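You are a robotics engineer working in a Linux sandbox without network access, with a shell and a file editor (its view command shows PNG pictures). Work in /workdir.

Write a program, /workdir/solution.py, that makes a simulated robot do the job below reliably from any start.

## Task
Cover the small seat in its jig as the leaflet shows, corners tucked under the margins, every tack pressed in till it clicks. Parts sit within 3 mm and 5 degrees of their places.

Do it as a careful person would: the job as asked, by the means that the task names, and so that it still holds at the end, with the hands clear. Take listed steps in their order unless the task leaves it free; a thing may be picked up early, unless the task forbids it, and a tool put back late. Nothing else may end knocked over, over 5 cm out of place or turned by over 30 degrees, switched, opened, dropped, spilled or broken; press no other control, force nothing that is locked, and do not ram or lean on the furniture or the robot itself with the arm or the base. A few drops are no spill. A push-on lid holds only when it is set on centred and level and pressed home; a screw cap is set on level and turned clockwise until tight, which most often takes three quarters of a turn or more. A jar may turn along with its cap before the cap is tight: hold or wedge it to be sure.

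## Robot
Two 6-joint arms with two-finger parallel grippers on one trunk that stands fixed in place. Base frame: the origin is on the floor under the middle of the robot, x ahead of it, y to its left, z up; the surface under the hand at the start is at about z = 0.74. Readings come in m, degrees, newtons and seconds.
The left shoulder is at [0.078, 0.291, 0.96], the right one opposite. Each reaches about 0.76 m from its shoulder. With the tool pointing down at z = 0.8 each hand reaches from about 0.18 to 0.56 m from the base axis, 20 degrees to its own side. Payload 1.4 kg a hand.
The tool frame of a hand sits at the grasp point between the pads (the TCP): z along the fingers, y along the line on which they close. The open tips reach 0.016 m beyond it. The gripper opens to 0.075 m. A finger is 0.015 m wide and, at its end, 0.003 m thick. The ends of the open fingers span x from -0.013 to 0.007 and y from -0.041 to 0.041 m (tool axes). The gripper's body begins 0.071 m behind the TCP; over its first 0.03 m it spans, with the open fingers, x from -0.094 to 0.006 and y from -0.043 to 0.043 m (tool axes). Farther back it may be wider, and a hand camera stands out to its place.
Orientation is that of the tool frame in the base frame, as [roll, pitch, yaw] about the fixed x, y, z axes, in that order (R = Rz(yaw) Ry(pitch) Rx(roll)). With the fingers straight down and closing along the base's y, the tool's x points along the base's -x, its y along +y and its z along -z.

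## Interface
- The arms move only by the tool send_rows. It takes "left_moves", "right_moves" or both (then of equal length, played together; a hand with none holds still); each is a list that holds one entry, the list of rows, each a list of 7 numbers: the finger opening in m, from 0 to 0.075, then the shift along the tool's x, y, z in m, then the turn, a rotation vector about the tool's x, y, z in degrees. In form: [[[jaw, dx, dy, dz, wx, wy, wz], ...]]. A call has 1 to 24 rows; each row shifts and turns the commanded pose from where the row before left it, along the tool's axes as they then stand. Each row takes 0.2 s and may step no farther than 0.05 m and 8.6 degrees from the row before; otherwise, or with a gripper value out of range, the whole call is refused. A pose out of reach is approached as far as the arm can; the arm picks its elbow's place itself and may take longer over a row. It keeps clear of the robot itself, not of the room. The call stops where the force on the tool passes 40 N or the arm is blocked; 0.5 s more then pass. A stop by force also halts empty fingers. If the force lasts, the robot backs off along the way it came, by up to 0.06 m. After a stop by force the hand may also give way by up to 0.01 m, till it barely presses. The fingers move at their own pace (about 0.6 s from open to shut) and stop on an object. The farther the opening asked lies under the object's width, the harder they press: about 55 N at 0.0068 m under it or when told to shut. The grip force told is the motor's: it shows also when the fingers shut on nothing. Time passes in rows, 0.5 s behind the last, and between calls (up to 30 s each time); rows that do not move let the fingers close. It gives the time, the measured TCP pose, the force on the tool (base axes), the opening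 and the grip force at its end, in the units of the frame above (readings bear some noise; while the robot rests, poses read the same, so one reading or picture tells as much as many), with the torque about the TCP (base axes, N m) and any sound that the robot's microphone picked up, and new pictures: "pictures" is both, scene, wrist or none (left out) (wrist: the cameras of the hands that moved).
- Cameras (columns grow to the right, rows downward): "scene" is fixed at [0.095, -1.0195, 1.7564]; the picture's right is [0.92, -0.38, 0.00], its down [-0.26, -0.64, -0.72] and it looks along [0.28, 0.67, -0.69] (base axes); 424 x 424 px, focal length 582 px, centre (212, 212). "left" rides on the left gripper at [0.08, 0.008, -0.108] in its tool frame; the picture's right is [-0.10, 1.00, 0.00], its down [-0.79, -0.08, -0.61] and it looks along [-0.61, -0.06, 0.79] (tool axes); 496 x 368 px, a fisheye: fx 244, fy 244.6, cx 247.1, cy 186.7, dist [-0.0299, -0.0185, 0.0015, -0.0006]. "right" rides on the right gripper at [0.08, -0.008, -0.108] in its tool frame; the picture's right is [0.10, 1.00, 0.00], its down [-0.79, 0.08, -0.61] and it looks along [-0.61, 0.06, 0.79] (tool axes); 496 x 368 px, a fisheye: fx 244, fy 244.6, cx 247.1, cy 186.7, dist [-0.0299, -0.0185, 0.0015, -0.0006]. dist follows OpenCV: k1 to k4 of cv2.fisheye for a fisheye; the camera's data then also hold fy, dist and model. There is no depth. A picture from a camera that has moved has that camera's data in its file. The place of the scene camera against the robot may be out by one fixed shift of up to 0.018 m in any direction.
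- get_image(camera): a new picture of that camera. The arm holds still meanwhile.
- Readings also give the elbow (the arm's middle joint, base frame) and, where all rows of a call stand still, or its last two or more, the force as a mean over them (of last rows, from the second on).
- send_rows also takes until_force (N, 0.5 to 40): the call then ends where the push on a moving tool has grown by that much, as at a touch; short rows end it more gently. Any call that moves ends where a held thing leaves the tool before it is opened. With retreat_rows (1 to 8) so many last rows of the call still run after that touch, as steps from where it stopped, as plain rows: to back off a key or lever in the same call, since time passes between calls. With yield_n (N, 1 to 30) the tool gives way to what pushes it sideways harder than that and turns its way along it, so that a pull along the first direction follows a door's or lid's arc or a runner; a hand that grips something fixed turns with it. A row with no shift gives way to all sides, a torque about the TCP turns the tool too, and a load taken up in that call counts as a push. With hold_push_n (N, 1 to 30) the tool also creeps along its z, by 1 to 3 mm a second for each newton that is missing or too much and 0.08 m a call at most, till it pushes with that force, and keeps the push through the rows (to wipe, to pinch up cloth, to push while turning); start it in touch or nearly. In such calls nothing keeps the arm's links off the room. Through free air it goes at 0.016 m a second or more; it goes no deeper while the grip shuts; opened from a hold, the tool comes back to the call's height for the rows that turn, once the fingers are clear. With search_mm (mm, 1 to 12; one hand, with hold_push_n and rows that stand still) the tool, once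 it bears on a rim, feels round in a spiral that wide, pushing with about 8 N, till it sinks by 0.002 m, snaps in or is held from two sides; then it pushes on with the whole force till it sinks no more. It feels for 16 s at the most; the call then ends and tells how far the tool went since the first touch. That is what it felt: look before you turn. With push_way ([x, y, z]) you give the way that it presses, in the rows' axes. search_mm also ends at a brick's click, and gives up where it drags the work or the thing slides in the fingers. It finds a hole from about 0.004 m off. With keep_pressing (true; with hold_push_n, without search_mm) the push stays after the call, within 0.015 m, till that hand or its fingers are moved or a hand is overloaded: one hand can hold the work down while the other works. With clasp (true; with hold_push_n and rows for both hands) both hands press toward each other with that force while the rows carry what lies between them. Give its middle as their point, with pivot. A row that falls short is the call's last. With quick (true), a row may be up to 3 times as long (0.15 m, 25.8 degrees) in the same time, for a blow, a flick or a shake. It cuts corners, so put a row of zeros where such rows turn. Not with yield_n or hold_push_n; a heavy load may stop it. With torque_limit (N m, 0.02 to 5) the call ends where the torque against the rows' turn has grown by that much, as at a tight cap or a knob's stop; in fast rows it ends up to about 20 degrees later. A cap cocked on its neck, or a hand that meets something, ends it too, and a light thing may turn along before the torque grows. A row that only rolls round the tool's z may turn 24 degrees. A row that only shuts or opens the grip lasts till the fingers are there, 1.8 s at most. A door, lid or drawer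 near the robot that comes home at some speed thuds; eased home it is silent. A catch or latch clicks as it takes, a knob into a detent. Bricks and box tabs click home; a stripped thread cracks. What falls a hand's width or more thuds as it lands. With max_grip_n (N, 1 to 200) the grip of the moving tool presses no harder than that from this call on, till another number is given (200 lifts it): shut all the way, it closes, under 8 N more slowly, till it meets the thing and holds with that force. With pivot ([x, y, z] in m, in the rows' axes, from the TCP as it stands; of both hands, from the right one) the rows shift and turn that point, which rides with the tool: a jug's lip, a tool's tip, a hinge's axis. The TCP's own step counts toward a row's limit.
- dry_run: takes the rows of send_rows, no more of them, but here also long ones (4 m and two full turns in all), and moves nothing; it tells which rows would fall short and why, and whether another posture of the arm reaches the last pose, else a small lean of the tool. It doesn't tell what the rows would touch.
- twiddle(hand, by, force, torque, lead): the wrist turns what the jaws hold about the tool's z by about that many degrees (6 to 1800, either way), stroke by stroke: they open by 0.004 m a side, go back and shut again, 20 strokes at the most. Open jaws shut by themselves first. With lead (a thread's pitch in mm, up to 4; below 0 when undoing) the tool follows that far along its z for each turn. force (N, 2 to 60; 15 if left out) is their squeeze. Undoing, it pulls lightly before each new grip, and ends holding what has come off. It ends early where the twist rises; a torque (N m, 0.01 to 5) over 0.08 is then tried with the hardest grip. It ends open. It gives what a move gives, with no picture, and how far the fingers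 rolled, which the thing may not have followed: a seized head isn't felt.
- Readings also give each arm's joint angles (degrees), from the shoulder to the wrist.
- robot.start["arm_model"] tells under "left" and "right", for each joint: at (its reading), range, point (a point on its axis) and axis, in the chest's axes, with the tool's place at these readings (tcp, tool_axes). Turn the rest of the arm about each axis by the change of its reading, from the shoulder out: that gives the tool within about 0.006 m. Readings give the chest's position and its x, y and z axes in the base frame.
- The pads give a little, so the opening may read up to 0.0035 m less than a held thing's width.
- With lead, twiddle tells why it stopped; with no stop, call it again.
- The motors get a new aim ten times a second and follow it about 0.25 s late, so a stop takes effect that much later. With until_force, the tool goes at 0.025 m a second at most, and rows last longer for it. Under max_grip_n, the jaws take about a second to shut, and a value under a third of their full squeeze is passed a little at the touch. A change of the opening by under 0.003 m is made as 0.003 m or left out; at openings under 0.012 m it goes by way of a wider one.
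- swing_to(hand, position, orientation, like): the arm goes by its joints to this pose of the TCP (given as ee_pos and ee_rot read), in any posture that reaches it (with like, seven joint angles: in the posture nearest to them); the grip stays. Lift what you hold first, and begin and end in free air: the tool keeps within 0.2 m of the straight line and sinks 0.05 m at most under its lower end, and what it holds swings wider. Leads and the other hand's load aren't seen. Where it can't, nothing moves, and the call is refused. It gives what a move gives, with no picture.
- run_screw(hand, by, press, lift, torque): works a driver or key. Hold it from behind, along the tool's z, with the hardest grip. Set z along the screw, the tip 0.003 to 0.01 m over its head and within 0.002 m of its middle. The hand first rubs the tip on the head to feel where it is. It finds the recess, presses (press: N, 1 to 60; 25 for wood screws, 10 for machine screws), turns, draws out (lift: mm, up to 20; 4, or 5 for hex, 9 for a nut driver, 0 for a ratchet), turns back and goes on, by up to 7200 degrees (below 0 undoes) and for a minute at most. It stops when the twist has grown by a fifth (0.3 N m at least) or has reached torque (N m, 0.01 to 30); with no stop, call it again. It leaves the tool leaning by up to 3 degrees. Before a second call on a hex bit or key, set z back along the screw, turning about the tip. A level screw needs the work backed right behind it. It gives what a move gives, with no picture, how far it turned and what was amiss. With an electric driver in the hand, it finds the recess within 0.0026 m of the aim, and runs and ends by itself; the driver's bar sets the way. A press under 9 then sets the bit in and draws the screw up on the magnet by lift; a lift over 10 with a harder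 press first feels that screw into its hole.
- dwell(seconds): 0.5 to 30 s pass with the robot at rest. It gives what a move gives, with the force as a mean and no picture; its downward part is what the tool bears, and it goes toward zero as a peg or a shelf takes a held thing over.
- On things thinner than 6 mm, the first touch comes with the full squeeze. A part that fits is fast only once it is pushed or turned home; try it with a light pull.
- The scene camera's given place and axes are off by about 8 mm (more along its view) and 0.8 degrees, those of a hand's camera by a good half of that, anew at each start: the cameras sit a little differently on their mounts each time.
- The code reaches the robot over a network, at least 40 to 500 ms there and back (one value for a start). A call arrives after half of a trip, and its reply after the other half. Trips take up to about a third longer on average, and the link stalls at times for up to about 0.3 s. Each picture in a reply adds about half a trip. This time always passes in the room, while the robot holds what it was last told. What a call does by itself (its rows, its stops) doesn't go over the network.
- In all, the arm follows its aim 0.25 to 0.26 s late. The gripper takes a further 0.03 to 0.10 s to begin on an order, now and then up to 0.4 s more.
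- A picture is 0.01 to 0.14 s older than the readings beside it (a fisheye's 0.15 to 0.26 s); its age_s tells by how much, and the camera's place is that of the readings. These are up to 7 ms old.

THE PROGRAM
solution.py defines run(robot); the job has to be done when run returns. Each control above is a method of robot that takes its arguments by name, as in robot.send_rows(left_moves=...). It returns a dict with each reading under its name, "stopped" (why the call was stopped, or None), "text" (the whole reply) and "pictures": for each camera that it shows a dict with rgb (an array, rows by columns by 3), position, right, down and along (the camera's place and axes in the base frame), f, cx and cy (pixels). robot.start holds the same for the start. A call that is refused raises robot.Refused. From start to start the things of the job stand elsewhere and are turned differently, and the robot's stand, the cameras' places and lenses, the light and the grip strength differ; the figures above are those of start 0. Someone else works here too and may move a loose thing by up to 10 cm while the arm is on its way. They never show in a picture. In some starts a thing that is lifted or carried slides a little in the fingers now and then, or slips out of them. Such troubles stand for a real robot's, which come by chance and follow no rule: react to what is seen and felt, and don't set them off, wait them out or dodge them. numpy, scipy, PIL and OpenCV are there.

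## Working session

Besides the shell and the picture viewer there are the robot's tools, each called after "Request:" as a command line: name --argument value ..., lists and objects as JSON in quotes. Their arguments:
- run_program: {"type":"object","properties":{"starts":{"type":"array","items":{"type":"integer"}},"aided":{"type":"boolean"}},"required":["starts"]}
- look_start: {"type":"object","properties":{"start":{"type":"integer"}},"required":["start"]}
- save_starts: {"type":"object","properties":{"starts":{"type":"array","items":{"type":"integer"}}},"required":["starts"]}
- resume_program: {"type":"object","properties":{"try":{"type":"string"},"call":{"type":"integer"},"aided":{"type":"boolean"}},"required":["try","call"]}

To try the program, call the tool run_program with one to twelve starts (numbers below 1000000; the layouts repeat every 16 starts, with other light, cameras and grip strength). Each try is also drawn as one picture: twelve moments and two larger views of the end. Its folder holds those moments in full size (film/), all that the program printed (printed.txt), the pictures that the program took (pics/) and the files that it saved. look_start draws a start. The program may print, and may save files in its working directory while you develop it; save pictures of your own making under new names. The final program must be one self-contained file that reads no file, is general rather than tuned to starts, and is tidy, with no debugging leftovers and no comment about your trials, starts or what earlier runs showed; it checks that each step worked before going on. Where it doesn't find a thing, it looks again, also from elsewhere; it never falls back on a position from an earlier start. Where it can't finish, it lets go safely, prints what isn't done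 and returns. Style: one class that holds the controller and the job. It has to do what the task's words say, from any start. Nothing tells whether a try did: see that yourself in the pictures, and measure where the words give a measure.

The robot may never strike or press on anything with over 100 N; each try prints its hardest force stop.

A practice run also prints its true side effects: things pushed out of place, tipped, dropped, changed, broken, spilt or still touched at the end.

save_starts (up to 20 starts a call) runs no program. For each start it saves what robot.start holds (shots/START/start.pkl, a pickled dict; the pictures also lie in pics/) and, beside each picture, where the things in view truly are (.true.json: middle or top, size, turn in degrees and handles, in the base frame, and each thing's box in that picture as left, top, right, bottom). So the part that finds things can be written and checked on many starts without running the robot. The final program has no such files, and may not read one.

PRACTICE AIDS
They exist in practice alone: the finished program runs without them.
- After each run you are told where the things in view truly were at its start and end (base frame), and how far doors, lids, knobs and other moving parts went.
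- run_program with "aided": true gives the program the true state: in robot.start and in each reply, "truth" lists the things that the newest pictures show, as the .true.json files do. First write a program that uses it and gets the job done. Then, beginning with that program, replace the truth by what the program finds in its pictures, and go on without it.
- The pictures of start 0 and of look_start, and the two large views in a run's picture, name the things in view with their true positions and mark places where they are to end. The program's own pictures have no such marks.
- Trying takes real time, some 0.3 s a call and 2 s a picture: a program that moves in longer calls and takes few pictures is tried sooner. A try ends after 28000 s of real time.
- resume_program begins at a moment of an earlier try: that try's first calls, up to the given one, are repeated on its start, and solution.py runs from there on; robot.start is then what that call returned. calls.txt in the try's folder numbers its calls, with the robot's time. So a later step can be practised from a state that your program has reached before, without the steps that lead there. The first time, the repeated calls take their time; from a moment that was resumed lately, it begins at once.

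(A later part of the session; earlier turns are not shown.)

```bash
cd /workdir; sed -n 420,860p core.py
```

```text
                  tool=squared(axes @ np.array(model['tool_axes']).T), now=None, slack=np.zeros(6), slack_at=None,
                  jaw=min(0.075, start[side + '_width']), mat=MAT_COLOUR, reach_down=0.)
        arm.low[2] = np.radians(21)
        rot = Rotation.from_euler('xyz', start[side + '_ee_rot'], degrees=True).as_matrix()
        arm.camera_pos = rot.T @ (picture['position'] - np.array(start[side + '_ee_pos']))
        arm.camera_rot = rot.T @ squared(np.array([picture[k] for k in ('right', 'down', 'along')]).T)
        arm.lens = Bag(focal=np.array([picture['f'], picture['fy']]), centre=np.array([picture['cx'], picture['cy']]),
                       dist=np.array(picture['dist']))
        return arm

    def take(self, reply):
        """Keep the readings of a reply."""
        self.reply = reply
        for side, arm in self.arms.items():
            q = np.radians(reply[side + '_joint angles'])[JOINTS]
            lag = np.zeros(6) if arm.now is None else np.clip(arm.now.lag + (q - arm.now.q) / np.radians(0.15), -1, 1)
            arm.now = Bag(q=q, lag=lag, pos=np.array(reply[side + '_ee_pos']),
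                          rot=Rotation.from_euler('xyz', reply[side + '_ee_rot'], degrees=True).as_matrix())
            arm.width, arm.force = reply[side + '_width'], self.heading.T @ reply[side + '_contact_force']

    def true_tool(self, arm, reading, slack=0.):
        """Where the tool really is in the jig's frame at a reading, and how that depends on the arm's errors."""
        x = self.fit[arm.params]
        p0, r0, points, axes = forward(arm, reading.q)
        torques = weight_torques(r0, points, axes)
        errors = x[ZERO] + slack
        errors[1:5] += x[SAG] * torques
        errors[[0, 4, 5]] -= x[PLAY] * reading.lag[[0, 4, 5]]
        p1, r1, points, axes = forward(arm, reading.q + errors)
        links = unit(points[2:4] - points[1:3])
        frame = self.heading.T @ turn(np.r_[x[TILT], 0])
        foot = self.heading.T @ (points[0] - self.origin) + x[BASE]
        pos = foot + frame @ (p1 + reading.pos - p0 + x[LINK] @ links - points[0])
        rot = frame @ r1 @ r0.T @ reading.rot
        points, axes = foot + (points - points[0]) @ frame.T, axes @ frame.T
        joints = np.vstack([np.cross(axes, pos - points).T, axes.T])
        jac = np.zeros((6, len(x)))
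        jac[:, ZERO], jac[:, SAG] = joints, joints[:, 1:5] * torques
        jac[:, PLAY] = -joints[:, [0, 4, 5]] * reading.lag[[0, 4, 5]]
        jac[:3, BASE], jac[:3, LINK] = np.eye(3), frame @ links.T
        jac[:3, TILT], jac[3:, TILT] = np.cross(self.heading[:2], pos - foot).T, self.heading[:2].T
        return pos, rot, jac

    def slack_near(self, arm, q):
        """The joints' play as last seen; it counts only near that posture."""
        if arm.slack_at is None:
            return np.zeros(6)
        return arm.slack * np.exp(-np.sum((q - arm.slack_at) ** 2) / 0.3 ** 2)

    def tool(self, arm):
        return self.true_tool(arm, arm.now, self.slack_near(arm, arm.now.q))[:2]

    def posture(self, arm, pos, rot, near=None):
        """The reading at which the tool really has this pose, or None if it is out of reach."""
        want_pos, want_rot = self.origin + self.heading @ pos, self.heading @ rot
        if near is None:
            wrist = want_pos - 0.2 * want_rot[:, 2] - 0.044 * want_rot[:, 0] - arm.points[0]
            swing = np.radians(bearing(wrist))
            roll = np.radians(wrap(bearing([want_rot[1, 1], -want_rot[0, 1]]) - bearing(wrist)))
            sign = np.sign(arm.axes[0, 2])
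            q = np.clip([sign * swing, 0.6, 1.4, 0.9, 1.57, -sign * roll], arm.low, arm.high)
            near = Bag(q=q, lag=arm.now.lag)
            near.pos, near.rot = forward(arm, q)[:2]
        wide = Bag(**{**vars(arm), 'low': arm.low - 0.1, 'high': arm.high + 0.1})
        for _ in range(3):
            p, r, _ = self.true_tool(arm, near, self.slack_near(arm, near.q))
            goal_pos = near.pos + self.heading @ (pos - p)
            goal_rot = self.heading @ rot @ r.T @ self.heading.T @ near.rot
            q = inverse(wide, goal_pos, goal_rot, near.q)
            if q is None:
                return None
            near = Bag(q=q, lag=arm.now.lag, pos=goal_pos, rot=goal_rot)
        return near if np.all(q > arm.low) and np.all(q < arm.high) else None

    # ---------------------------------------------------------------- seeing

    def place_view(self, view, slack=0.):
        """Give a hand camera's picture its true place and lens; returns how the place depends on the errors."""
        arm = self.arms[view.side]
        x = self.fit[arm.params]
        view.tool_pos, view.tool_rot, jac = self.true_tool(arm, view.reading, slack)
        lever = view.tool_rot @ (arm.camera_pos + x[SHIFT])
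        view.pos, view.rot = view.tool_pos + lever, view.tool_rot @ turn(x[TURN]) @ arm.camera_rot
        view.lens = Bag(focal=arm.lens.focal * (1 + x[LENS][0]), centre=arm.lens.centre + x[LENS][1:],
                        dist=arm.lens.dist)
        jac[:3] -= skew(lever) @ jac[3:]
        jac[:3, SHIFT] = jac[3:, TURN] = view.tool_rot
        return jac

    def make_view(self, arm, picture):
        axes = squared(np.array([picture[k] for k in ('right', 'down', 'along')]).T)
        reading = Bag(**{**vars(arm.now), 'rot': axes @ arm.camera_rot.T})
        view = Bag(side=arm.side, reading=reading, rgb=picture['rgb'].astype(np.float32), width=arm.width, marks=[])
        self.place_view(view, self.slack_near(arm, reading.q))
        view.free = self.hand_mask(view)
        return view

    def new_part(self, pose, spread):
        """Add the unknown pose (x, y, z, turns about x, y, z) of a thing to the fit; returns where it is kept."""
        self.prior, self.spread, self.fit = np.r_[self.prior, pose], np.r_[self.spread, spread], np.r_[self.fit, pose]
        self.covariance = np.pad(self.covariance, (0, 6))
        self.covariance[-6:, -6:] = np.diag(np.square(spread))
        return slice(len(self.fit) - 6, len(self.fit))

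    def set_flap(self, flap, angle, doubt):
        flap.angle = angle
        edge = FLAP_LENGTH * turn(np.radians(angle) * flap.axis) @ UP
        self.boxes[flap.name] = bounds([flap.pivot + side * flap.half * flap.axis + out
                                        for side in (1, -1) for out in (0 * edge, edge)], 0.001)
        if len(flap.eyelets):
            flap.part = self.new_part(np.r_[flap.pivot, np.radians(angle) * flap.axis],
                                      np.r_[[0.0002] * 3, np.radians(doubt) * np.abs(flap.axis) + 1e-4])

    def set_slab(self, slab, pos, rot, spread):
        slab.part = self.new_part(np.r_[pos, rotvec(rot)], spread)
        self.boxes[slab.name] = bounds(self.on_part(slab.part, SLAB_CORNERS), 0)

    def on_part(self, part, points):
        if part is None:
            return np.array(points, float)
        return self.fit[part][:3] + np.asarray(points, float) @ turn(self.fit[part][3:]).T

    def mark_model(self, view, marks):
        """Where marks (part, point) should show, how that depends on the fit, and on the joints' play."""
        arm = self.arms[view.side]
        place = self.place_view(view)
        points = np.array([view.tool_pos + view.tool_rot @ mark[1] if mark[0] == 'hand' else self.on_part(*mark[:2])
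                           for mark in marks])
        pixels = project(view, points)
        slopes = np.stack([project(view, points + step) - pixels for step in 1e-6 * np.eye(3)], -1) / 1e-6
        jac = np.zeros((len(marks), 2, len(self.fit)))
        for row, slope, point, pixel, mark in zip(jac, slopes, points, pixels, marks):
            own = np.hstack([-slope, slope @ skew(point - view.pos)]) @ place
            own[:, LENS] = np.c_[pixel - view.lens.centre, np.eye(2)]
            if mark[0] == 'hand':
                own[:, ZERO] = own[:, BASE.start:LENS.start] = 0
            row[:, arm.params] = own
            if isinstance(mark[0], slice):
                row[:, mark[0]] = np.hstack([slope, -slope @ skew(point - self.fit[mark[0]][:3])])
        jac = jac.reshape(-1, len(self.fit))
        return pixels.ravel(), jac, jac[:, arm.params][:, ZERO] * SLACK

    def weigh(self, view):
        """Turn a picture's marks (part, point, pixel, blur) into their share of the normal equations."""
        pixels, jac, play = self.mark_model(view, view.marks)
        miss = np.concatenate([mark[2] for mark in view.marks]) - pixels
        noise = np.diag(np.repeat([mark[3] for mark in view.marks], 2) ** 2) + play @ play.T
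        root = np.linalg.cholesky(noise)
        view.rows = solve_triangular(root, jac, lower=True)
        view.values = solve_triangular(root, miss + jac @ self.fit, lower=True)
        view.slack = SLACK * (play.T @ np.linalg.solve(noise, miss))

    def refit(self, views):
        for view in views:
            self.weigh(view)
        normal, right = np.diag(self.spread ** -2.), self.prior / self.spread ** 2
        for view in self.sightings:
            n = view.rows.shape[1]
            normal[:n, :n] += view.rows.T @ view.rows
            right[:n] += view.rows.T @ view.values
        self.covariance = np.linalg.inv(normal)
        self.fit = self.covariance @ right

    def learn(self, view, marks):
        """Refine the fit by the marks seen in a picture, leaving out those that don't agree with the rest."""
        marks = list(marks)
        while marks:
            pixels, jac, play = self.mark_model(view, marks)
            miss = np.concatenate([mark[2] for mark in marks]) - pixels
            doubt = jac @ self.covariance @ jac.T
            noise = np.diag(np.repeat([mark[3] for mark in marks], 2) ** 2 + 1e-3 * np.diag(doubt)) + play @ play.T
            sureness = np.linalg.inv(doubt + 2 * noise)
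            odd = np.abs(sureness @ miss / np.sqrt(np.diag(sureness))).reshape(-1, 2).max(1)
            if odd.max() < 4:
                break
            marks.pop(odd.argmax())
        arm = self.arms[view.side]
        if marks:
            view.marks = marks
            self.sightings.append(view)
            own = [other for other in self.sightings if other.side == view.side]
            for _ in range(3):
                self.refit(own if len(own) < 16 else [view])
            self.weigh(view)
            arm.slack, arm.slack_at = view.slack, view.reading.q
        self.place_view(view, self.slack_near(arm, view.reading.q))
        return len(marks)

    def doubts(self, view, part, points, normal):
        """How far from its place in a plane each point may show; infinite where it is out of sight."""
        pixels, jac, play = self.mark_model(view, [(part, point) for point in points])
        blur = np.sqrt((((jac @ self.covariance) * jac).sum(1) + (play ** 2).sum(1)).reshape(-1, 2).max(1))
        rays = self.on_part(part, points) - view.pos
        grain = (rays ** 2).sum(1) / (np.abs(rays @ normal) + 1e-6) / view.lens.focal[0]
        shows = sample(view.free, pixels.reshape(-1, 2)) * (np.abs(unit(rays) @ normal) > 0.3)
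        return np.where(shows, (3 * blur + 1) * grain, np.inf), grain

    def hole_marks(self, view, holes, part, points):
        """Pair the holes seen in a picture with the drilled holes of a part."""
        places = self.on_part(part, points)
        reach = min(self.doubts(view, part, points, UP)[0].min() + 0.002, 0.022)
        seen = on_level(view, holes, places[:, 2].mean())[:, :2]
        _, pairs, _, _ = match_pattern(places[:, :2], seen, np.arange(-8, 9, 2) if reach > 0.008 else [0], reach, 0.004)
        return [(part, points[i], holes[k], 0.15) for i, k in pairs if len(pairs) >= (1 if reach < 0.008 else 3)]

    def ring_marks(self, view, part, points, axes, radius, stuff):
        """Find the round openings of a part in a picture."""
        axes = axes @ turn(self.fit[part][3:]).T
        marks = []
        for point, reach, grain in zip(points, *self.doubts(view, part, points, np.cross(*axes))):
            if reach < 0.05 and radius > 2.5 * grain:
                places, scores = ring_map(view, self.on_part(part, point), axes, radius, min(reach, 0.018), stuff)
                middle, share = ring_middle(view, places[scores.argmax()], axes, radius)
                if scores.max() > 0.55 and share > 0.65:
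                    marks.append((part, point, project(view, middle), 0.3 / share ** 2))
        return marks

    def find_marks(self, view):
        holes = wood_holes(view.rgb)
        marks = self.tip_marks(view)
        for rack in (RACK_HOLES[:5], RACK_HOLES[5:]):
            marks += self.hole_marks(view, holes, None, rack)
        if self.ply.part and not self.ply.covered:
            marks += self.hole_marks(view, holes, self.ply.part, PLY_HOLES)
        for slab in (self.foam, self.ply):
            if slab.part:
                marks += self.ring_marks(view, slab.part, FINGER_HOLES, np.eye(3)[:2], FINGER_HOLE_RADIUS, slab.name)
        for flap in self.margins:
            if flap.part:
                facing = np.sign((view.pos - flap.pivot) @ turn(self.fit[flap.part][3:]) @ flap.inward)
                marks += self.ring_marks(view, flap.part, flap.eyelets + 0.001 * facing * flap.inward,
                                         np.array([flap.axis, UP]), EYELET_RADIUS, 'linen')
        return marks

    def look(self, arm):
        """Take a picture and refine the fit by all that is known in it."""
        view = self.picture(arm)
        self.learn(view, self.find_marks(view))
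        return view

    def tip_marks(self, view):
        """The hand's own fingertips, where they stand against something bright."""
        marks = []
        for side in (1, -1) if view.width > 0.04 else ():
            point = FINGERTIP + [0, side * (view.width / 2 + 0.0013), 0]
            tip, base = project(view, view.tool_pos + np.array([point, point - [0.004, 0, 0.01]]) @ view.tool_rot.T)
            way = unit(base - tip)
            along, across = np.mgrid[-26:26:0.25, -20:20:0.25]
            pixels = tip + along[..., None] * way + across[..., None] * [way[1], -way[0]]
            red = sample(view.rgb[..., 0], pixels)
            bright, dark = np.median(red[:24]), np.percentile(red[-40:], 12)
            _, labels, boxes, _ = cv2.connectedComponentsWithStats((red < (bright + dark) / 2).astype(np.uint8))
            finger = labels == np.bincount(labels[-8:].ravel(), minlength=2)[1:].argmax() + 1
            if bright < 1.9 * dark or not finger.any() or finger[:24].any():
                continue
            end = along[finger].min()
            if 15 < (finger & (along < end + 6)).sum() / 16 < 45:
                marks.append(('hand', point, pixels[finger & (along < end + 2)].mean(0) - way, 0.5))
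        return marks

    def hand_mask(self, view):
        """The pixels that the arm's own hand leaves free."""
        free = np.zeros(view.rgb.shape[:2], np.uint8)
        cv2.circle(free, tuple(int(v) for v in view.lens.centre), 255, 1, -1)
        x, z, thickness = FINGER.T
        for side in (1, -1):
            edges = [np.c_[x, side * (view.width / 2 + y), z] for y in (0 * x - 0.0005, thickness + 0.0005)]
            for k in range(len(FINGER) // 2 - 1):
                slab = np.vstack([edge[[k, k + 1, -k - 1, -k - 2]] for edge in edges])
                pixels = project(view, view.tool_pos + slab @ view.tool_rot.T)
                cv2.fillConvexPoly(free, cv2.convexHull(pixels.round().astype(np.int32)), 0)
        free[int(view.lens.centre[1]) + 65:, 100:395] = 0
        return cv2.erode(free, np.ones((3, 3)))

    def tint(self, view):
        """Work out, pixel by pixel, what looks like a tack's head and what like its pin."""
        if hasattr(view, 'head'):
            return
        rgb = cv2.GaussianBlur(view.rgb, (0, 0), 0.7)
        red, green, blue = rgb[::3, ::3].reshape(-1, 3).T
        mat = (green > 1.08 * red) & (green > 1.03 * blue) & (green > 35) & (blue > 0.85 * red)
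        arm = self.arms[view.side]
        if mat.sum() > 1500:
            arm.mat = np.median(np.c_[red, green, blue][mat], 0)
        red, green, blue = (rgb * MAT_COLOUR / arm.mat + 3).transpose(2, 0, 1)
        plain = ramp(np.log(red / np.maximum(green, blue)), -0.15, -0.03)
        wood = ramp(np.log(red / blue), 0.36, 0.5) * ramp(red, 35, 55)
        pale = ramp(blue - cv2.morphologyEx(blue, cv2.MORPH_OPEN, np.ones((9, 9))), 12, 50)
        view.head = plain * (1 - wood) * ramp(green, 125, 100)
        view.pin = pale * (1 - wood)
        rows, columns = np.mgrid[:rgb.shape[0]:4, :rgb.shape[1]:4]
        ground = on_level(view, np.stack([columns, rows], -1) + 1.5, TABLE)[..., 0].astype(np.float32)
        view.on_table = cv2.resize(np.clip(ground, -1, 1), rgb.shape[1::-1]) > TABLE_EDGE + 0.002

    def patch(self, view, point):
        """The surroundings of a point as the camera faces them, weighted for tack_match."""
        self.tint(view)
        ray = unit(point - view.pos)
        across = unit(np.cross(ray, view.rot[:, 1]))
        patch = Bag(eye=view.pos, ray=ray, distance=np.linalg.norm(point - view.pos),
                    plane=np.array([across, np.cross(ray, across)]))
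        grid = np.mgrid[-0.024:0.0241:0.001, -0.024:0.0241:0.001].reshape(2, -1).T
        patch.grid = grid[np.linalg.norm(grid, axis=1) < 0.024]
        pixels = project(view, point + patch.grid @ patch.plane)
        head, pin, free, on_table = (sample(layer.astype(np.float32), pixels)
                                     for layer in (view.head, view.pin, view.free, view.on_table))
        patch.head = free * np.minimum(2 * head - 1, on_table) / 180
        patch.pin = free * (2 * pin + 0.6 * head - 0.7) / 120
        patch.seen = free[np.linalg.norm(patch.grid, axis=1) < 0.01].mean()
        return patch

    def spot_tacks(self, view):
        """The pixels at the middles of blobs that may be the heads of tacks."""
        self.tint(view)
        blobs = ((view.head > 0.5) & view.on_table & (view.free > 0)).astype(np.uint8)
        blobs = cv2.morphologyEx(blobs, cv2.MORPH_OPEN, cv2.getStructuringElement(cv2.MORPH_ELLIPSE, (4, 4)))
        _, _, boxes, middles = cv2.connectedComponentsWithStats(blobs)
        found = []
        for box, middle in zip(boxes[1:], middles[1:]):
            place = on_level(view, middle - 0.5, 0.004)
            size = np.linalg.norm(place - view.pos) / view.lens.focal[0]
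            if size < 0.0014 and 3e-5 < box[4] * size ** 2 < 5e-4 and max(box[2:4]) * size < 0.035:
                found.append(middle - 0.5)
        return found

    def fit_tack(self, views, pixel):
        """The tack at a pixel of the first view that best explains all views: resting on the mat, table or a rack."""
        best = None
        for ground in (0., TABLE, RACK_HOLES[0, 2] + 0.002):
            start = on_level(views[0], pixel, ground + 0.006)
            inside = min(start[0] - MAT_FRONT, MAT_SIDE - abs(start[1]))
            in_rack = np.linalg.norm(RACK_HOLES[:, :2] - start[:2], axis=1).min() < 0.007
            if not (inside > -0.006 if ground == 0 else inside < 0.003 if ground < 0 else in_rack):
                continue
            patches = [self.patch(view, start) for view in views]
            patches = [patch for patch in patches if patch.seen > 0.3]
            if not patches:
                continue

            def place(poses):
                rise = np.radians(poses[:, 3])
                height = ground + HEAD_RADIUS * np.abs(np.cos(rise)) + HEAD_HALF * np.abs(np.sin(rise))
                ray = patches[0].ray
                heads = start + np.c_[poses[:, :2], 0 * rise] + np.outer((height - start[2]) / ray[2], ray)
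                return heads, tack_axis(poses[:, 2], poses[:, 3])

            def rate(poses):
                return sum(tack_match(patch, *place(poses)) for patch in patches) / len(patches)

            kinds = [[(0, 0, 0, -90)]] if ground > 0 else [[(0, 0, yaw, 0) for yaw in range(0, 360, 15)], [(0, 0, 0, 90)]]
            for poses in kinds:
                poses = np.array(poses, float)
                pose = poses[rate(poses).argmax()]
                steps = np.diag([0.002, 0.002, 10, 10])[:2 if pose[3] else 4 if ground < 0 else 3]
                for _ in range(16):
                    poses = pose + np.vstack([0 * pose, steps, -steps])
                    poses[:, 3] = pose[3] if len(steps) < 4 else np.clip(poses[:, 3], 0, 40)
                    scores = rate(poses)
                    pose, steps = poses[scores.argmax()], steps * (0.5 if scores.argmax() == 0 else 1)
                    if steps[0, 0] < 0.0001:
                        break
                head, axis = (values[0] for values in place(pose[None]))
                inside = min(head[0] - MAT_FRONT, MAT_SIDE - abs(head[1]))
                overlap = -inside if ground == 0 else inside + 0.006 if ground < 0 else 0
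                score = scores.max() - 100 * max(overlap - 0.001, 0)
                if best is None or score > best.score:
                    best = Bag(head=head, axis=axis, ground=ground, score=score)
        return best

    # ---------------------------------------------------------------- keeping clear

    def obstacles(self):
        front, top = self.heading.T[0] @ ([0.175, 0, 0] - self.origin), 0.852 - self.origin[2]
        return np.array(self.fixtures + list(self.boxes.values()) + [(-1, front, -1, 1, top - 0.055, top)])

    def clearance(self, pos, rot, jaw, ground=None):
        """The least gap between the hand at a pose and anything else; a ground that it is meant to graze counts less."""
        balls, boxes = HAND if jaw is None else hand_balls(jaw), self.obstacles()
        points = pos + balls[:, :3] @ rot.T
        if ground is not None:
            boxes[np.abs(boxes[:, 5] - ground) < 0.0025, 5] -= 0.003
        gaps = box_gaps(points, boxes).min(1)
        for tack in self.tacks:
            if pos[2] < 0.1 and np.linalg.norm(tack.head - pos) < 0.2:
                gaps = np.minimum(gaps, tack_gaps(points, tack))
        return (gaps - balls[:, 3]).min()

    def reaches(self, arm, pos, rot, rise=0.025):
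        """Whether the arm gets to a pose and to one above it with some joint travel to spare."""
        for lift in {0, rise}:
            goal = self.posture(arm, pos + lift * UP, rot)
            if goal is None or min((goal.q - arm.low).min(), (arm.high - goal.q).min()) < 0.03:
                return False
        return True

    def stretch(self, arm, pos, rot):
        """How far the wrist would be from the shoulder at a pose."""
        wrist = self.origin + self.heading @ (pos - rot @ [0.044, 0, 0.1665]) - arm.points[0]
        out, fingers = unit(wrist * [1, 1, 0]), self.heading @ rot[:, 2]
        return np.linalg.norm(wrist - 0.074 * unit(out * (fingers @ out) + UP * fingers[2]) - 0.02 * out - 0.041 * UP)

    def above(self, arm, pos, rot, rise):
        """A place over a pose, drawn back as far as the arm needs, or None."""
        places = (pos + [-back, 0, rise] for back in (0, 0.02, 0.04, 0.06))
        return next((place for place in places if self.reaches(arm, place, rot, 0)), None)

    def nearest_arms(self, point):
        return sorted(self.arms.values(), key=lambda arm: np.linalg.norm(self.origin + self.heading @ point - arm.points[0]))

    def radial(self, arm, point):
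        """The bearing of a point from the arm's foot."""
        return bearing(point - self.heading.T @ (arm.points[0] - self.origin))

    def vantage(self, arm, point, distance=0.19, turns=(0, 30, -30, 60, -60, 90, -90)):
        """A free pose from which the hand's camera looks down on a point, or None."""
        for pitch, farther in ((-5, 0), (-5, 0.03), (10, 0.02), (10, 0.06), (25, 0.06), (25, 0.1), (35, 0.13)):
            for turned in turns:
                rot = attitude(self.radial(arm, point) + turned, pitch)
                pos = point - rot @ (arm.camera_pos + (distance + farther) * np.array([-0.33, 0, 0.944]))
                if self.clearance(pos, rot, 0.06) > 0.012 and self.reaches(arm, pos, rot, 0):
                    return pos, rot
        return None

    # ---------------------------------------------------------------- moving

    def send(self, arm, rows, rest=0, pictures='none', **options):
        """Play rows and then so many still ones, 24 to a call; a picture comes with the last call only."""
        rows = rows + [[float(arm.jaw)] + [0.] * 6] * rest
        for i in range(0, len(rows), 24):
            shown = pictures if i + 24 >= len(rows) else 'none'
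            self.take(self.robot.send_rows(**{arm.side + '_moves': [rows[i:i + 24]]}, pictures=shown, **options))
            if self.reply['stopped']:
                arm.aim = arm.now.pos, arm.now.rot
                break
        return self.reply

    def rows_to(self, arm, pos, rot, step):
        """Rows that take the arm's aim straight to a pose as the readings give it."""
        here, axes = arm.aim
        twist = rotvec(axes.T @ rot)
        count = int(max(np.linalg.norm(pos - here) / step, np.degrees(np.linalg.norm(twist)) / 8.4)) + 1
```

```bash
cd /workdir; sed -n 860,1271p core.py
```

```text
        count = int(max(np.linalg.norm(pos - here) / step, np.degrees(np.linalg.norm(twist)) / 8.4)) + 1
        rows = []
        for _ in range(count):
            rows.append([float(v) for v in (arm.jaw, *(axes.T @ (pos - here) / count), *np.degrees(twist / count))])
            axes = axes @ turn(twist / count)
        arm.aim = pos, rot
        return rows

    def move(self, arm, *poses, step=0.03, **options):
        """Go through poses of the jig's frame in straight lines."""
        goals = [self.posture(arm, np.asarray(pos, float), rot) for pos, rot in poses]
        if any(goal is None for goal in goals):
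            raise Trouble(f'a place is out of the {arm.side} arm\'s reach')
        return self.send(arm, [row for goal in goals for row in self.rows_to(arm, goal.pos, goal.rot, step)], **options)

    def nudge(self, arm, shift, spin=(0, 0, 0), step=0.01, **options):
        """Shift and turn the aim by so much in the jig's frame."""
        pos, rot = arm.aim
        return self.send(arm, self.rows_to(arm, pos + self.heading @ shift, turn(self.heading @ spin) @ rot, step),
                         **options)

    def lag(self, arm):
        """How far the tool is from its aim, in the jig's axes."""
        return self.heading.T @ (arm.now.pos - arm.aim[0])

    def resync(self, arm):
        """In free air the tool follows its aim; where it is far off, the robot has cut the aim short."""
        off = np.linalg.norm(self.lag(arm)) > 0.012 or np.linalg.norm(rotvec(arm.aim[1].T @ arm.now.rot)) > 0.05
        if off:
            arm.aim = arm.now.pos, arm.now.rot
        return off

    def ease(self, arm, shift, spin=(0, 0, 0), rows=2, swirl=0., **options):
        """Shift and turn the aim with a dying quiver, which keeps the joints from sticking; maybe circling on the way."""
        (pos, rot), shift, spin = arm.aim, self.heading @ shift, self.heading @ spin
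        quivering = []
        for k in range(1, rows + 8):
            share, size = min(k / rows, 1), min((rows + 7 - k) / 8, 1)
            circle = swirl * np.array([np.cos(k * 1.3), np.sin(k * 1.3), 0]) * (k < rows)
            quivering += self.rows_to(arm, pos + share * shift + circle,
                                      turn(share * spin) @ rot @ turn((-1) ** k * size * QUIVER), 0.045)
        return self.send(arm, quivering, **options)

    def settle(self, arm, pos, rot, within=0.0007, rows=2):
        """Go to a near pose in free air and take out what the soft joints leave over."""
        goal = self.posture(arm, pos, rot)
        if goal is None:
            raise Trouble(f'a place is out of the {arm.side} arm\'s reach')
        self.ease(arm, self.heading.T @ (goal.pos - arm.aim[0]), self.heading.T @ rotvec(goal.rot @ arm.aim[1].T), rows)
        for _ in range(3):
            here, axes = self.tool(arm)
            if self.reply['stopped'] or np.linalg.norm((pos - here) * [1, 1, 0.3]) < within:
                break
            self.ease(arm, 0.9 * (pos - here), 0.8 * rotvec(rot @ axes.T))
        if np.linalg.norm((pos - self.tool(arm)[0]) * [1, 1, 0.5]) > 0.004:
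            raise Trouble(f'the {arm.side} hand doesn\'t get to its place')

    def raised(self, arm, pos, rot, level):
        """Joint angles for a pose lifted to a level, drawn in if it is out of reach there."""
        inward = unit((self.heading.T @ (arm.points[0] - self.origin) - pos) * [1, 1, 0])
        for back in (0, 0.02, 0.05, -0.03, -0.06):
            goal = self.posture(arm, np.r_[pos[:2], max(pos[2], level)] + back * inward, rot)
            if goal is not None:
                return goal.q
        return None

    def route(self, arm, pos, rot, goal):
        """Joint angles from here to a goal, by way of the lowest level at which the hand stays clear."""
        here, axes = self.tool(arm)
        offset = self.heading @ here + self.origin - arm.now.pos, self.heading @ pos + self.origin - goal.pos
        twist = (rotvec(self.heading @ axes @ arm.now.rot.T), rotvec(self.heading @ rot @ goal.rot.T))
        best = (-np.inf, None)
        for level in (-1, 0.06, 0.09, 0.125, 0.16, 0.21):
            stops = [arm.now.q, goal.q]
            if level > 0:
                if level < min(here[2], pos[2]):
                    continue
                stops[1:1] = [self.raised(arm, p, r, level) for p, r in ((here, axes), (pos, rot)) if p[2] < level]
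                if any(q is None for q in stops):
                    continue
            legs = [np.linspace(a, b, int(np.abs((b - a) * [2, 2, 1.5, 1, 1, 1]).max() / 0.13) + 2)[1:]
                    for a, b in zip(stops, stops[1:])]
            way = np.vstack([arm.now.q] + legs)
            gaps, places = [], []
            for share, q in zip(np.linspace(0, 1, len(way)), way):
                p, r = forward(arm, q)[:2]
                p = self.heading.T @ (p + (1 - share) * offset[0] + share * offset[1] - self.origin)
                r = self.heading.T @ turn((1 - share) * twist[0] + share * twist[1]) @ r
                gaps.append(self.clearance(p, r, max(arm.jaw, arm.width)))
                places.append(p)
            gone = np.r_[0, np.cumsum(np.linalg.norm(np.diff(places, axis=0), axis=1))]
            wanted = np.minimum(0.7 * gaps[0] + 0.2 * gone, 0.7 * gaps[-1] + 0.2 * (gone[-1] - gone))
            spare = (gaps - np.minimum(wanted, 0.025 + arm.reach_down))[1:-1].min(initial=1)
            if spare > best[0] and min(gaps[1:]) > min(0, gaps[0]):
                best = (spare, legs)
                if spare > -0.001:
                    break
        if best[1] is None:
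            raise Trouble(f'the {arm.side} hand has no clear way')
        return best[1]

    def travel(self, arm, pos, rot, jaw=None, **options):
        """Go to a pose in free air, by the joints and over whatever is in the way."""
        self.resync(arm)
        pos = np.asarray(pos, float)
        goal = self.posture(arm, pos, rot)
        if goal is None:
            raise Trouble(f'a place is out of the {arm.side} arm\'s reach')
        arm.jaw = arm.jaw if jaw is None else jaw
        rows = []
        for leg in self.route(arm, pos, rot, goal):
            for q in leg:
                rows += self.rows_to(arm, *forward(arm, q)[:2], 0.048)
            rows.append([float(arm.jaw)] + [0.] * 6)
        self.send(arm, rows, **options)
        if self.resync(arm) or self.reply['stopped']:
            raise Trouble(f'the {arm.side} arm was stopped on its way')
        return self.reply

    def grip(self, arm, jaw, force=None, **options):
        arm.jaw = jaw
        if force is not None:
            options['max_grip_n'] = force
        self.send(arm, [], rest=1 if force is None else 4, **options)
        return arm.width

    def press(self, arm, point, force, rows=5, **options):
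        """Lean on a point with a force: put the aim where the soft joints give just that."""
        q = arm.now.q
        pos, _, points, axes = forward(arm, q)
        lever = pos + self.heading @ (point - self.tool(arm)[0]) - points
        bend = np.cross(axes, lever) @ (self.heading @ force) / STIFFNESS
        return self.send(arm, self.rows_to(arm, *forward(arm, q + bend)[:2], 0.02), **options)

    def picture(self, arm):
        """The hand's picture from the last call, or a new one."""
        if arm.side not in self.reply.get('pictures', {}) or self.reply is self.robot.start:
            self.send(arm, [], rest=1, pictures='wrist')
        return self.make_view(arm, self.reply['pictures'][arm.side])

    # ---------------------------------------------------------------- finding the jig

    def park(self, arm):
        side = 1 if arm.side == 'left' else -1
        self.travel(arm, self.heading.T @ ([0.24, side * 0.5, 1.0] - self.origin), self.heading.T @ attitude(side * 45))

    def use(self, arm):
        """One arm works at a time; the other waits at its side."""
        if self.active is not None and self.active is not arm:
            self.park(self.active)
        self.active = arm

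    def find_rack(self, arm):
        """Look for the arm's own rack; returns the picture, the marks of its holes and its middle in the base frame."""
        side, holes = (1, RACK_HOLES[:5]) if arm.side == 'left' else (-1, RACK_HOLES[5:])
        for x, y, z in ((0.38, 0.3, 0.97), (0.38, 0.2, 0.97), (0.38, 0.42, 0.97), (0.3, 0.3, 0.95), (0.44, 0.3, 0.94)):
            self.travel(arm, np.array([x, side * y, z]) - self.origin, attitude(), jaw=0.075, rest=1, pictures='wrist')
            view = self.picture(arm)
            pixels = wood_holes(view.rgb)
            seen = on_level(view, pixels, holes[0, 2])
            for inner in (holes, holes[[0, 1, 2, 4]], holes[[0, 1, 3, 4]], holes[[0, 2, 3, 4]]):
                _, pairs, _, _ = match_pattern(inner[:, :2], seen[:, :2], np.arange(-30, 31, 2), 0.35, 0.006)
                if len(pairs) == len(inner):
                    middle = np.mean([seen[k] - inner[i] + holes[2] for i, k in pairs], 0)
                    return view, [(None, inner[i], pixels[k], 0.15) for i, k in pairs], middle + self.origin
        raise Trouble(f'the {arm.side} rack of the jig is nowhere to be seen')

    def find_jig(self):
        """Set the jig's frame by its two racks."""
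        left, right = self.arms.values()
        first, second = (left, right) if left.now.pos[1] > -right.now.pos[1] else (right, left)
        self.park(second)
        found = {}
        for arm in (first, second):
            found[arm.side] = self.find_rack(arm)
            self.park(arm)
        self.heading = about_z(bearing(found['left'][2] - found['right'][2]) - 90)
        self.origin = (found['left'][2] + found['right'][2]) / 2 - self.heading @ RACK_HOLES.mean(0)
        self.boxes, self.fixtures = {'seat': (-0.112, 0.112, -0.137, 0.137, -1, 0.046)}, FIXTURES
        for view, marks, _ in found.values():
            self.learn(view, marks)
        for flap in self.corners + self.margins:
            self.set_flap(flap, -35, 3)
        for slab in (self.foam, self.ply):
            self.boxes[slab.name] = bounds(slab.home + SLAB_CORNERS, 0)

    def survey(self):
        """Show each hand's camera the jig from many sides, which tells the arm's errors."""
        for slab, side, arm in ((self.ply, -1, self.arms['right']), (self.foam, 1, self.arms['left'])):
            self.use(arm)
            for x, y, z, yaw, pitch in SURVEY:
                try:
                    self.travel(arm, (x, side * y, z), attitude(side * yaw, pitch), jaw=0.075, rest=1, pictures='wrist')
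                except Trouble:
                    continue
                view = self.picture(arm)
                if slab.part is None:
                    self.spot_slab(view, slab, slab.home)
                self.learn(view, self.find_marks(view))
        feet = [self.heading.T @ (arm.points[0] - self.origin) + self.fit[arm.params][BASE] for arm in self.arms.values()]
        self.heading = about_z(90 - bearing(feet[0] - feet[1]))
        self.origin = np.mean([arm.points[0] for arm in self.arms.values()], 0) - self.heading @ np.mean(feet, 0)
        for _ in range(4):
            self.refit(self.sightings)

    # ---------------------------------------------------------------- the foam and the ply

    def spot_slab(self, view, slab, around):
        """Seek a slab's two finger holes in a picture and give the slab a fresh pose by them."""
        best = Bag(score=1.1, ends=None)
        for z in {slab.home[2], slab.seated, slab.seated + 0.025, slab.seated + 0.05}:
            places, scores = ring_map(view, np.r_[around[:2], z], np.eye(3)[:2], FINGER_HOLE_RADIUS, 0.15, slab.name)
            first = places[scores.argmax()]
            scores = scores * (np.abs(np.linalg.norm(places - first, axis=1) - 0.058) < 0.007)
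            rough = np.array([first, places[scores.argmax()]])
            for lean in LEANS if scores.max() > 0.5 else ():
                tilt = turn(np.radians(lean))
                rays, middle = rough - view.pos, rough.mean(0) - view.pos
                ends, shares = zip(*(ring_middle(view, view.pos + ray * (middle @ tilt[:, 2]) / (ray @ tilt[:, 2]),
                                                 tilt.T[:2], FINGER_HOLE_RADIUS) for ray in rays))
                scale = 0.058 / (np.linalg.norm(ends[0] - ends[1]) + 1e-6)
                score = scores.max() + np.mean(shares) - abs(scale - 1) - 0.01 * np.linalg.norm(lean)
                if score > best.score:
                    best = Bag(score=score, ends=view.pos + scale * (ends - view.pos), tilt=tilt, level=not any(lean))
        if best.ends is None:
            return False
        middle, rot = best.ends.mean(0), best.tilt @ about_z(bearing(best.ends[0] - best.ends[1]) % 180 - 90)
        if best.level and np.linalg.norm(middle - slab.home) < 0.02:
            self.set_slab(slab, on_level(view, project(view, middle), slab.home[2]), rot,
                          [0.008, 0.008, 0.0003, 0.002, 0.002, 0.06])
        else:
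            self.set_slab(slab, middle, rot, [0.005, 0.005, 0.005, 0.03, 0.03, 0.03])
        return True

    def find_slab(self, slab, around):
        """Look for a slab where it should be, and then all along its way to the seat."""
        slab.part = None
        for place in [around, around + [-0.07, 0, 0]] + [slab.home * [0, share, 1] for share in (0, 0.5, 1, 1.3, -0.4)]:
            for arm in self.nearest_arms(place):
                pose = self.slab_vantage(arm, place)
                if pose is not None:
                    self.use(arm)
                    self.travel(arm, *pose, jaw=0.075, rest=1, pictures='wrist')
                    view = self.picture(arm)
                    found = self.spot_slab(view, slab, place)
                    self.learn(view, self.find_marks(view))
                    if found:
                        return
                    break
        raise Trouble(f'the {slab.name} is nowhere to be seen')

    def slab_vantage(self, arm, place):
        for pitch, distance in ((5, 0.2), (15, 0.2), (25, 0.22), (35, 0.24)):
            rot = attitude(self.radial(arm, place), pitch)
            pos = place - rot @ (arm.camera_pos + distance * np.array([-0.3, 0, 0.954]))
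            if self.clearance(pos, rot, 0.075) > 0.02 and self.reaches(arm, pos, rot, 0):
                return pos, rot
        return None

    def plan_carry(self, slab):
        """The arm, its hold in the slab's axes and the height to let go at, with the hand as upright as can be."""
        middle, axes = self.fit[slab.part][:3], turn(self.fit[slab.part][3:])
        ways = [(abs(pitch - 22) / 10 + abs(roll) / 6 + more / 0.008 + (arm is not self.active) / 2, arm.side, pitch, roll, more)
                for arm in self.arms.values() for pitch in (0, 10, 22, 28, 33, 37, 41, 45)
                for roll in range(-12, 13, 3) for more in (0, 0.008)]
        for _, side, pitch, roll, more in sorted(ways):
            arm, (pos, rot) = self.arms[side], slab_hold(pitch, roll, slab.depth)
            poses = (middle + axes @ pos, axes @ rot), ((slab.seated + slab.drop + more) * UP + pos, rot)
            if all(self.in_range(arm, p, r) and self.clearance(p, r, None) > 0.002 for p, r in poses) and all(
                    self.reaches(arm, p, r, CARRY + slab.thickness - p[2]) for p, r in poses):
                return arm, pos, rot, slab.seated + slab.drop + more
        raise Trouble(f'neither arm can carry the {slab.name} from where it lies')

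    def carry_slab(self, slab):
        """Take a slab by its finger holes and let it down in the middle of the seat."""
        arm, offset, hold, release = self.plan_carry(slab)
        self.use(arm)
        self.rep(arm,'plan %s %s %s'%(arm.side,np.degrees(np.arcsin(hold[:2,2])),release))

        def grasp(rise):
            axes = turn(self.fit[slab.part][3:])
            return self.fit[slab.part][:3] + axes @ (offset + rise * UP), axes @ hold

        self.travel(arm, *grasp(0.055), jaw=0.075, rest=1, pictures='wrist')
        if sum(mark[0] == slab.part for mark in self.look(arm).marks) < 2:
            raise Trouble(f'the {slab.name} isn\'t where it was')
        arm.jaw = 0.054
        self.settle(arm, *grasp(slab.depth + 0.007), within=0.001, rows=4)
        self.ease(arm, grasp(0)[0] - self.tool(arm)[0], rows=4)
        if self.tool(arm)[0][2] > grasp(0.005)[0][2]:
            raise Trouble(f'the fingers don\'t go into the {slab.name}\'s holes')
        if not 0.024 < self.grip(arm, 0, slab.squeeze) < 0.05:
            raise Trouble(f'the fingers don\'t get hold of the {slab.name}')
        self.rep(arm,'gripped')
        middle = self.fit[slab.part][:3].copy()
        pos, rot = self.tool(arm)
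        offset[2] += pos[2] - grasp(0)[0][2]
        inside = np.abs(middle[:2]).max() < 0.005 and middle[2] < slab.seated + 0.004
        level = release + 0.002 if inside else max(CARRY + slab.thickness, middle[2] + 0.02)
        slab.part = None
        self.boxes.pop(slab.name)
        if not inside:
            self.move(arm, (np.r_[pos[:2], level + offset[2]], rot), step=0.015, pictures='wrist')
            self.check_hold(arm, slab.name)
            self.rep(arm,'lifted'); self.slabs()
            self.move(arm, (level * UP + offset, hold), step=0.025, rest=1, pictures='wrist')
            self.check_hold(arm, slab.name)
            self.rep(arm,'over'); self.slabs()
            level = RIM + slab.thickness + 0.006
        self.settle(arm, level * UP + offset, hold, rows=6)
        self.check_hold(arm, slab.name)
        self.send(arm,[],rest=1,pictures='wrist'); self.rep(arm,'above'); self.slabs()
        self.ease(arm, release * UP + offset - self.tool(arm)[0], rows=3 if inside else 12, swirl=0 if inside else 0.0015,pictures='wrist')
        self.rep(arm,'down'); self.slabs()
        self.grip(arm, 0.053)
        self.nudge(arm, 0.04 * UP)

    def check_hold(self, arm, name, least=0.02):
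        if arm.width < least or self.reply['stopped']:
            raise Trouble(f'the {name} has left the fingers')

    def seat_slab(self, slab):
        around = slab.home
        for attempt in range(6):
            if slab.part is None:
                self.find_slab(slab, around)
            pose = self.fit[slab.part]
            self.rep(self.active,'found %s'%pose); self.slabs()
            if np.linalg.norm(pose[:2]) < 0.0012 + 0.0003 * attempt and abs(pose[5]) < 0.02 and pose[2] < slab.seated + 0.004:
                return
            self.carry_slab(slab)
            around = slab.seated * UP
        raise Trouble(f'the {slab.name} doesn\'t sit in the middle of the seat')

    # ---------------------------------------------------------------- tacks

    def grasps(self, tack):
        """Ways to take a tack, each with its merit: across the head, by the pin or end to end."""
        level = unit(tack.axis * [1, 1, 0] + 1e-9)
        heading = bearing(level)
        if abs(tack.axis[2]) > 0.85:
            ways = [('head', yaw, 0., 0., jaw) for yaw in range(-165, 181, 15) for jaw in (0.028, 0.022)]
        else:
            ways = [(kind, heading + turned + flip, along, aside, jaw) for flip in (0, 180)
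                    for kind, turned, places, jaws in (
                        ('head', 0, [(0, 0), (0.003, 0), (-0.003, 0)], (0.028, 0.022)),
                        ('pin', 0, [(0.012, 0), (0.015, 0), (0.018, 0)], (0.014, 0.009)),
                        ('ends', 90, [(0.007, 0), (0.007, 0.003), (0.007, -0.003)], (0.032,)))
                    for along, aside in places for jaw in jaws]
        for kind, yaw, along, aside, jaw in ways:
            point = tack.head + along * tack.axis + aside * np.cross(UP, level)
            depth = min(0.0045 if kind == 'pin' else 0.006, point[2] - tack.ground - 0.0012)
            for pitch in (-30, -15, 0, 15, 30, 40, 47):
                rot = attitude(yaw, pitch)
                pos = point - rot @ [-0.002 + 0.005 * np.sin(np.radians(pitch)), 0, 0.013]
                pos[2] = point[2] - depth + finger_extent(rot, -UP)
                gap = self.clearance(pos, rot, jaw, tack.ground)
                if gap > -0.0005:
                    merit = (1000 * min(gap, 0.0035) - {'head': 0, 'pin': 1.6, 'ends': 2}[kind] - abs(pitch - 5) / 60
                             - 150 * abs(along * (kind == 'head') + aside) + 20 * jaw)
                    yield Bag(kind=kind, pos=pos, rot=rot, jaw=jaw, yaw=yaw, pitch=pitch, merit=merit)

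    def steep_grasp(self, arm, tack, margin=0.002):
        """A grasp with the hand laid back so far that it can then hold the tack pin down, or None."""
        if abs(tack.axis[2]) > 0.1:
            return None
        rot = attitude(bearing(-tack.axis), -STEEP)
        pos = tack.head + tack.axis * (0.0055 - finger_extent(rot, tack.axis))
        pos[2] = tack.ground + 0.0015 + finger_extent(rot, -UP)
        if self.clearance(pos, rot, 0.027, tack.ground) > margin and self.reaches(arm, pos, rot):
            return Bag(kind='head', pos=pos, rot=rot, jaw=0.027)
        return None

    def lay_bys(self, arm):
        """Free places on the mat, the handiest first, where a tack would lie right for the arm's steep grasp."""
        side = 1 if arm.side == 'left' else -1
        spots = [(x, y) for x in (-0.175, -0.16, -0.185, -0.1, -0.08) for y in np.arange(-0.4, 0.41, 0.025)]
        spots.sort(key=lambda spot: abs(spot[0] + 0.175) + 0.3 * abs(spot[1] - side * 0.08))
        for x, y in spots:
            head = np.array([x, y, HEAD_RADIUS])
            near = min([np.linalg.norm(tack.head - head) for tack in self.tacks], default=1)
            if near < 0.04 or box_gaps(head[None], self.obstacles()[2:]).min() < 0.022:
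                continue
            for yaw in (90, -90, 75, -75, 105, -105, 60, -60, 120, -120, 140, -140, 180):
                tack = Bag(head=head, axis=tack_axis(yaw, 0), ground=0.)
                if all(self.steep_grasp(arm, Bag(head=head + shift, axis=tack_axis(yaw + turned, 0), ground=0.))
                       for shift, turned in ((0, 0), ([0.005, 0, 0], 7), ([-0.005, 0, 0], -7), ([0.005, 0, 0], -7))):
                    yield tack

    def lay_down(self, arm, held, place):
        """The tool's pose that lays a held tack on its side at a place, or None."""
        for pitch, rise in sorted(((pitch, np.degrees(np.arcsin((attitude(0, pitch) @ held.axis)[2])))
                                   for pitch in (0, 15, -15, 30, -30, 40, 47)), key=lambda pair: abs(pair[1]) // 5):
            if not -8 < rise < 22:
                continue
            rot = attitude(bearing(place.axis) - bearing(attitude(0, pitch) @ held.axis), pitch)
            pos = place.head - rot @ held.head
            pos[2] = 0.001 + max(tack_extent(rot @ held.axis, -UP) - (rot @ held.head)[2], finger_extent(rot, -UP))
            if self.clearance(pos, rot, 0.034, 0.) > 0.0025 and self.reaches(arm, pos, rot):
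                return pos, rot
        return None

    def stand_pose(self, arm, held, hole):
        """The tool's pose that has a held tack's point at the mouth of a rack's hole, or None."""
        pitch = min(np.degrees(np.arctan2(held.axis[0], held.axis[2])), 53)
        for turned in (0, 20, -20, 40, -40, 55, -55, 70, -70):
            rot = attitude(self.radial(arm, hole) + turned, pitch)
            pos = hole - rot @ (held.head + PIN_END * held.axis)
            if (min(self.clearance(pos + z * UP, rot, 0.027, hole[2]) for z in (-0.011, 0.02)) > 0.002
                    and self.reaches(arm, pos - 0.011 * UP, rot, 0.035)):
                return pos, rot
        return None
```

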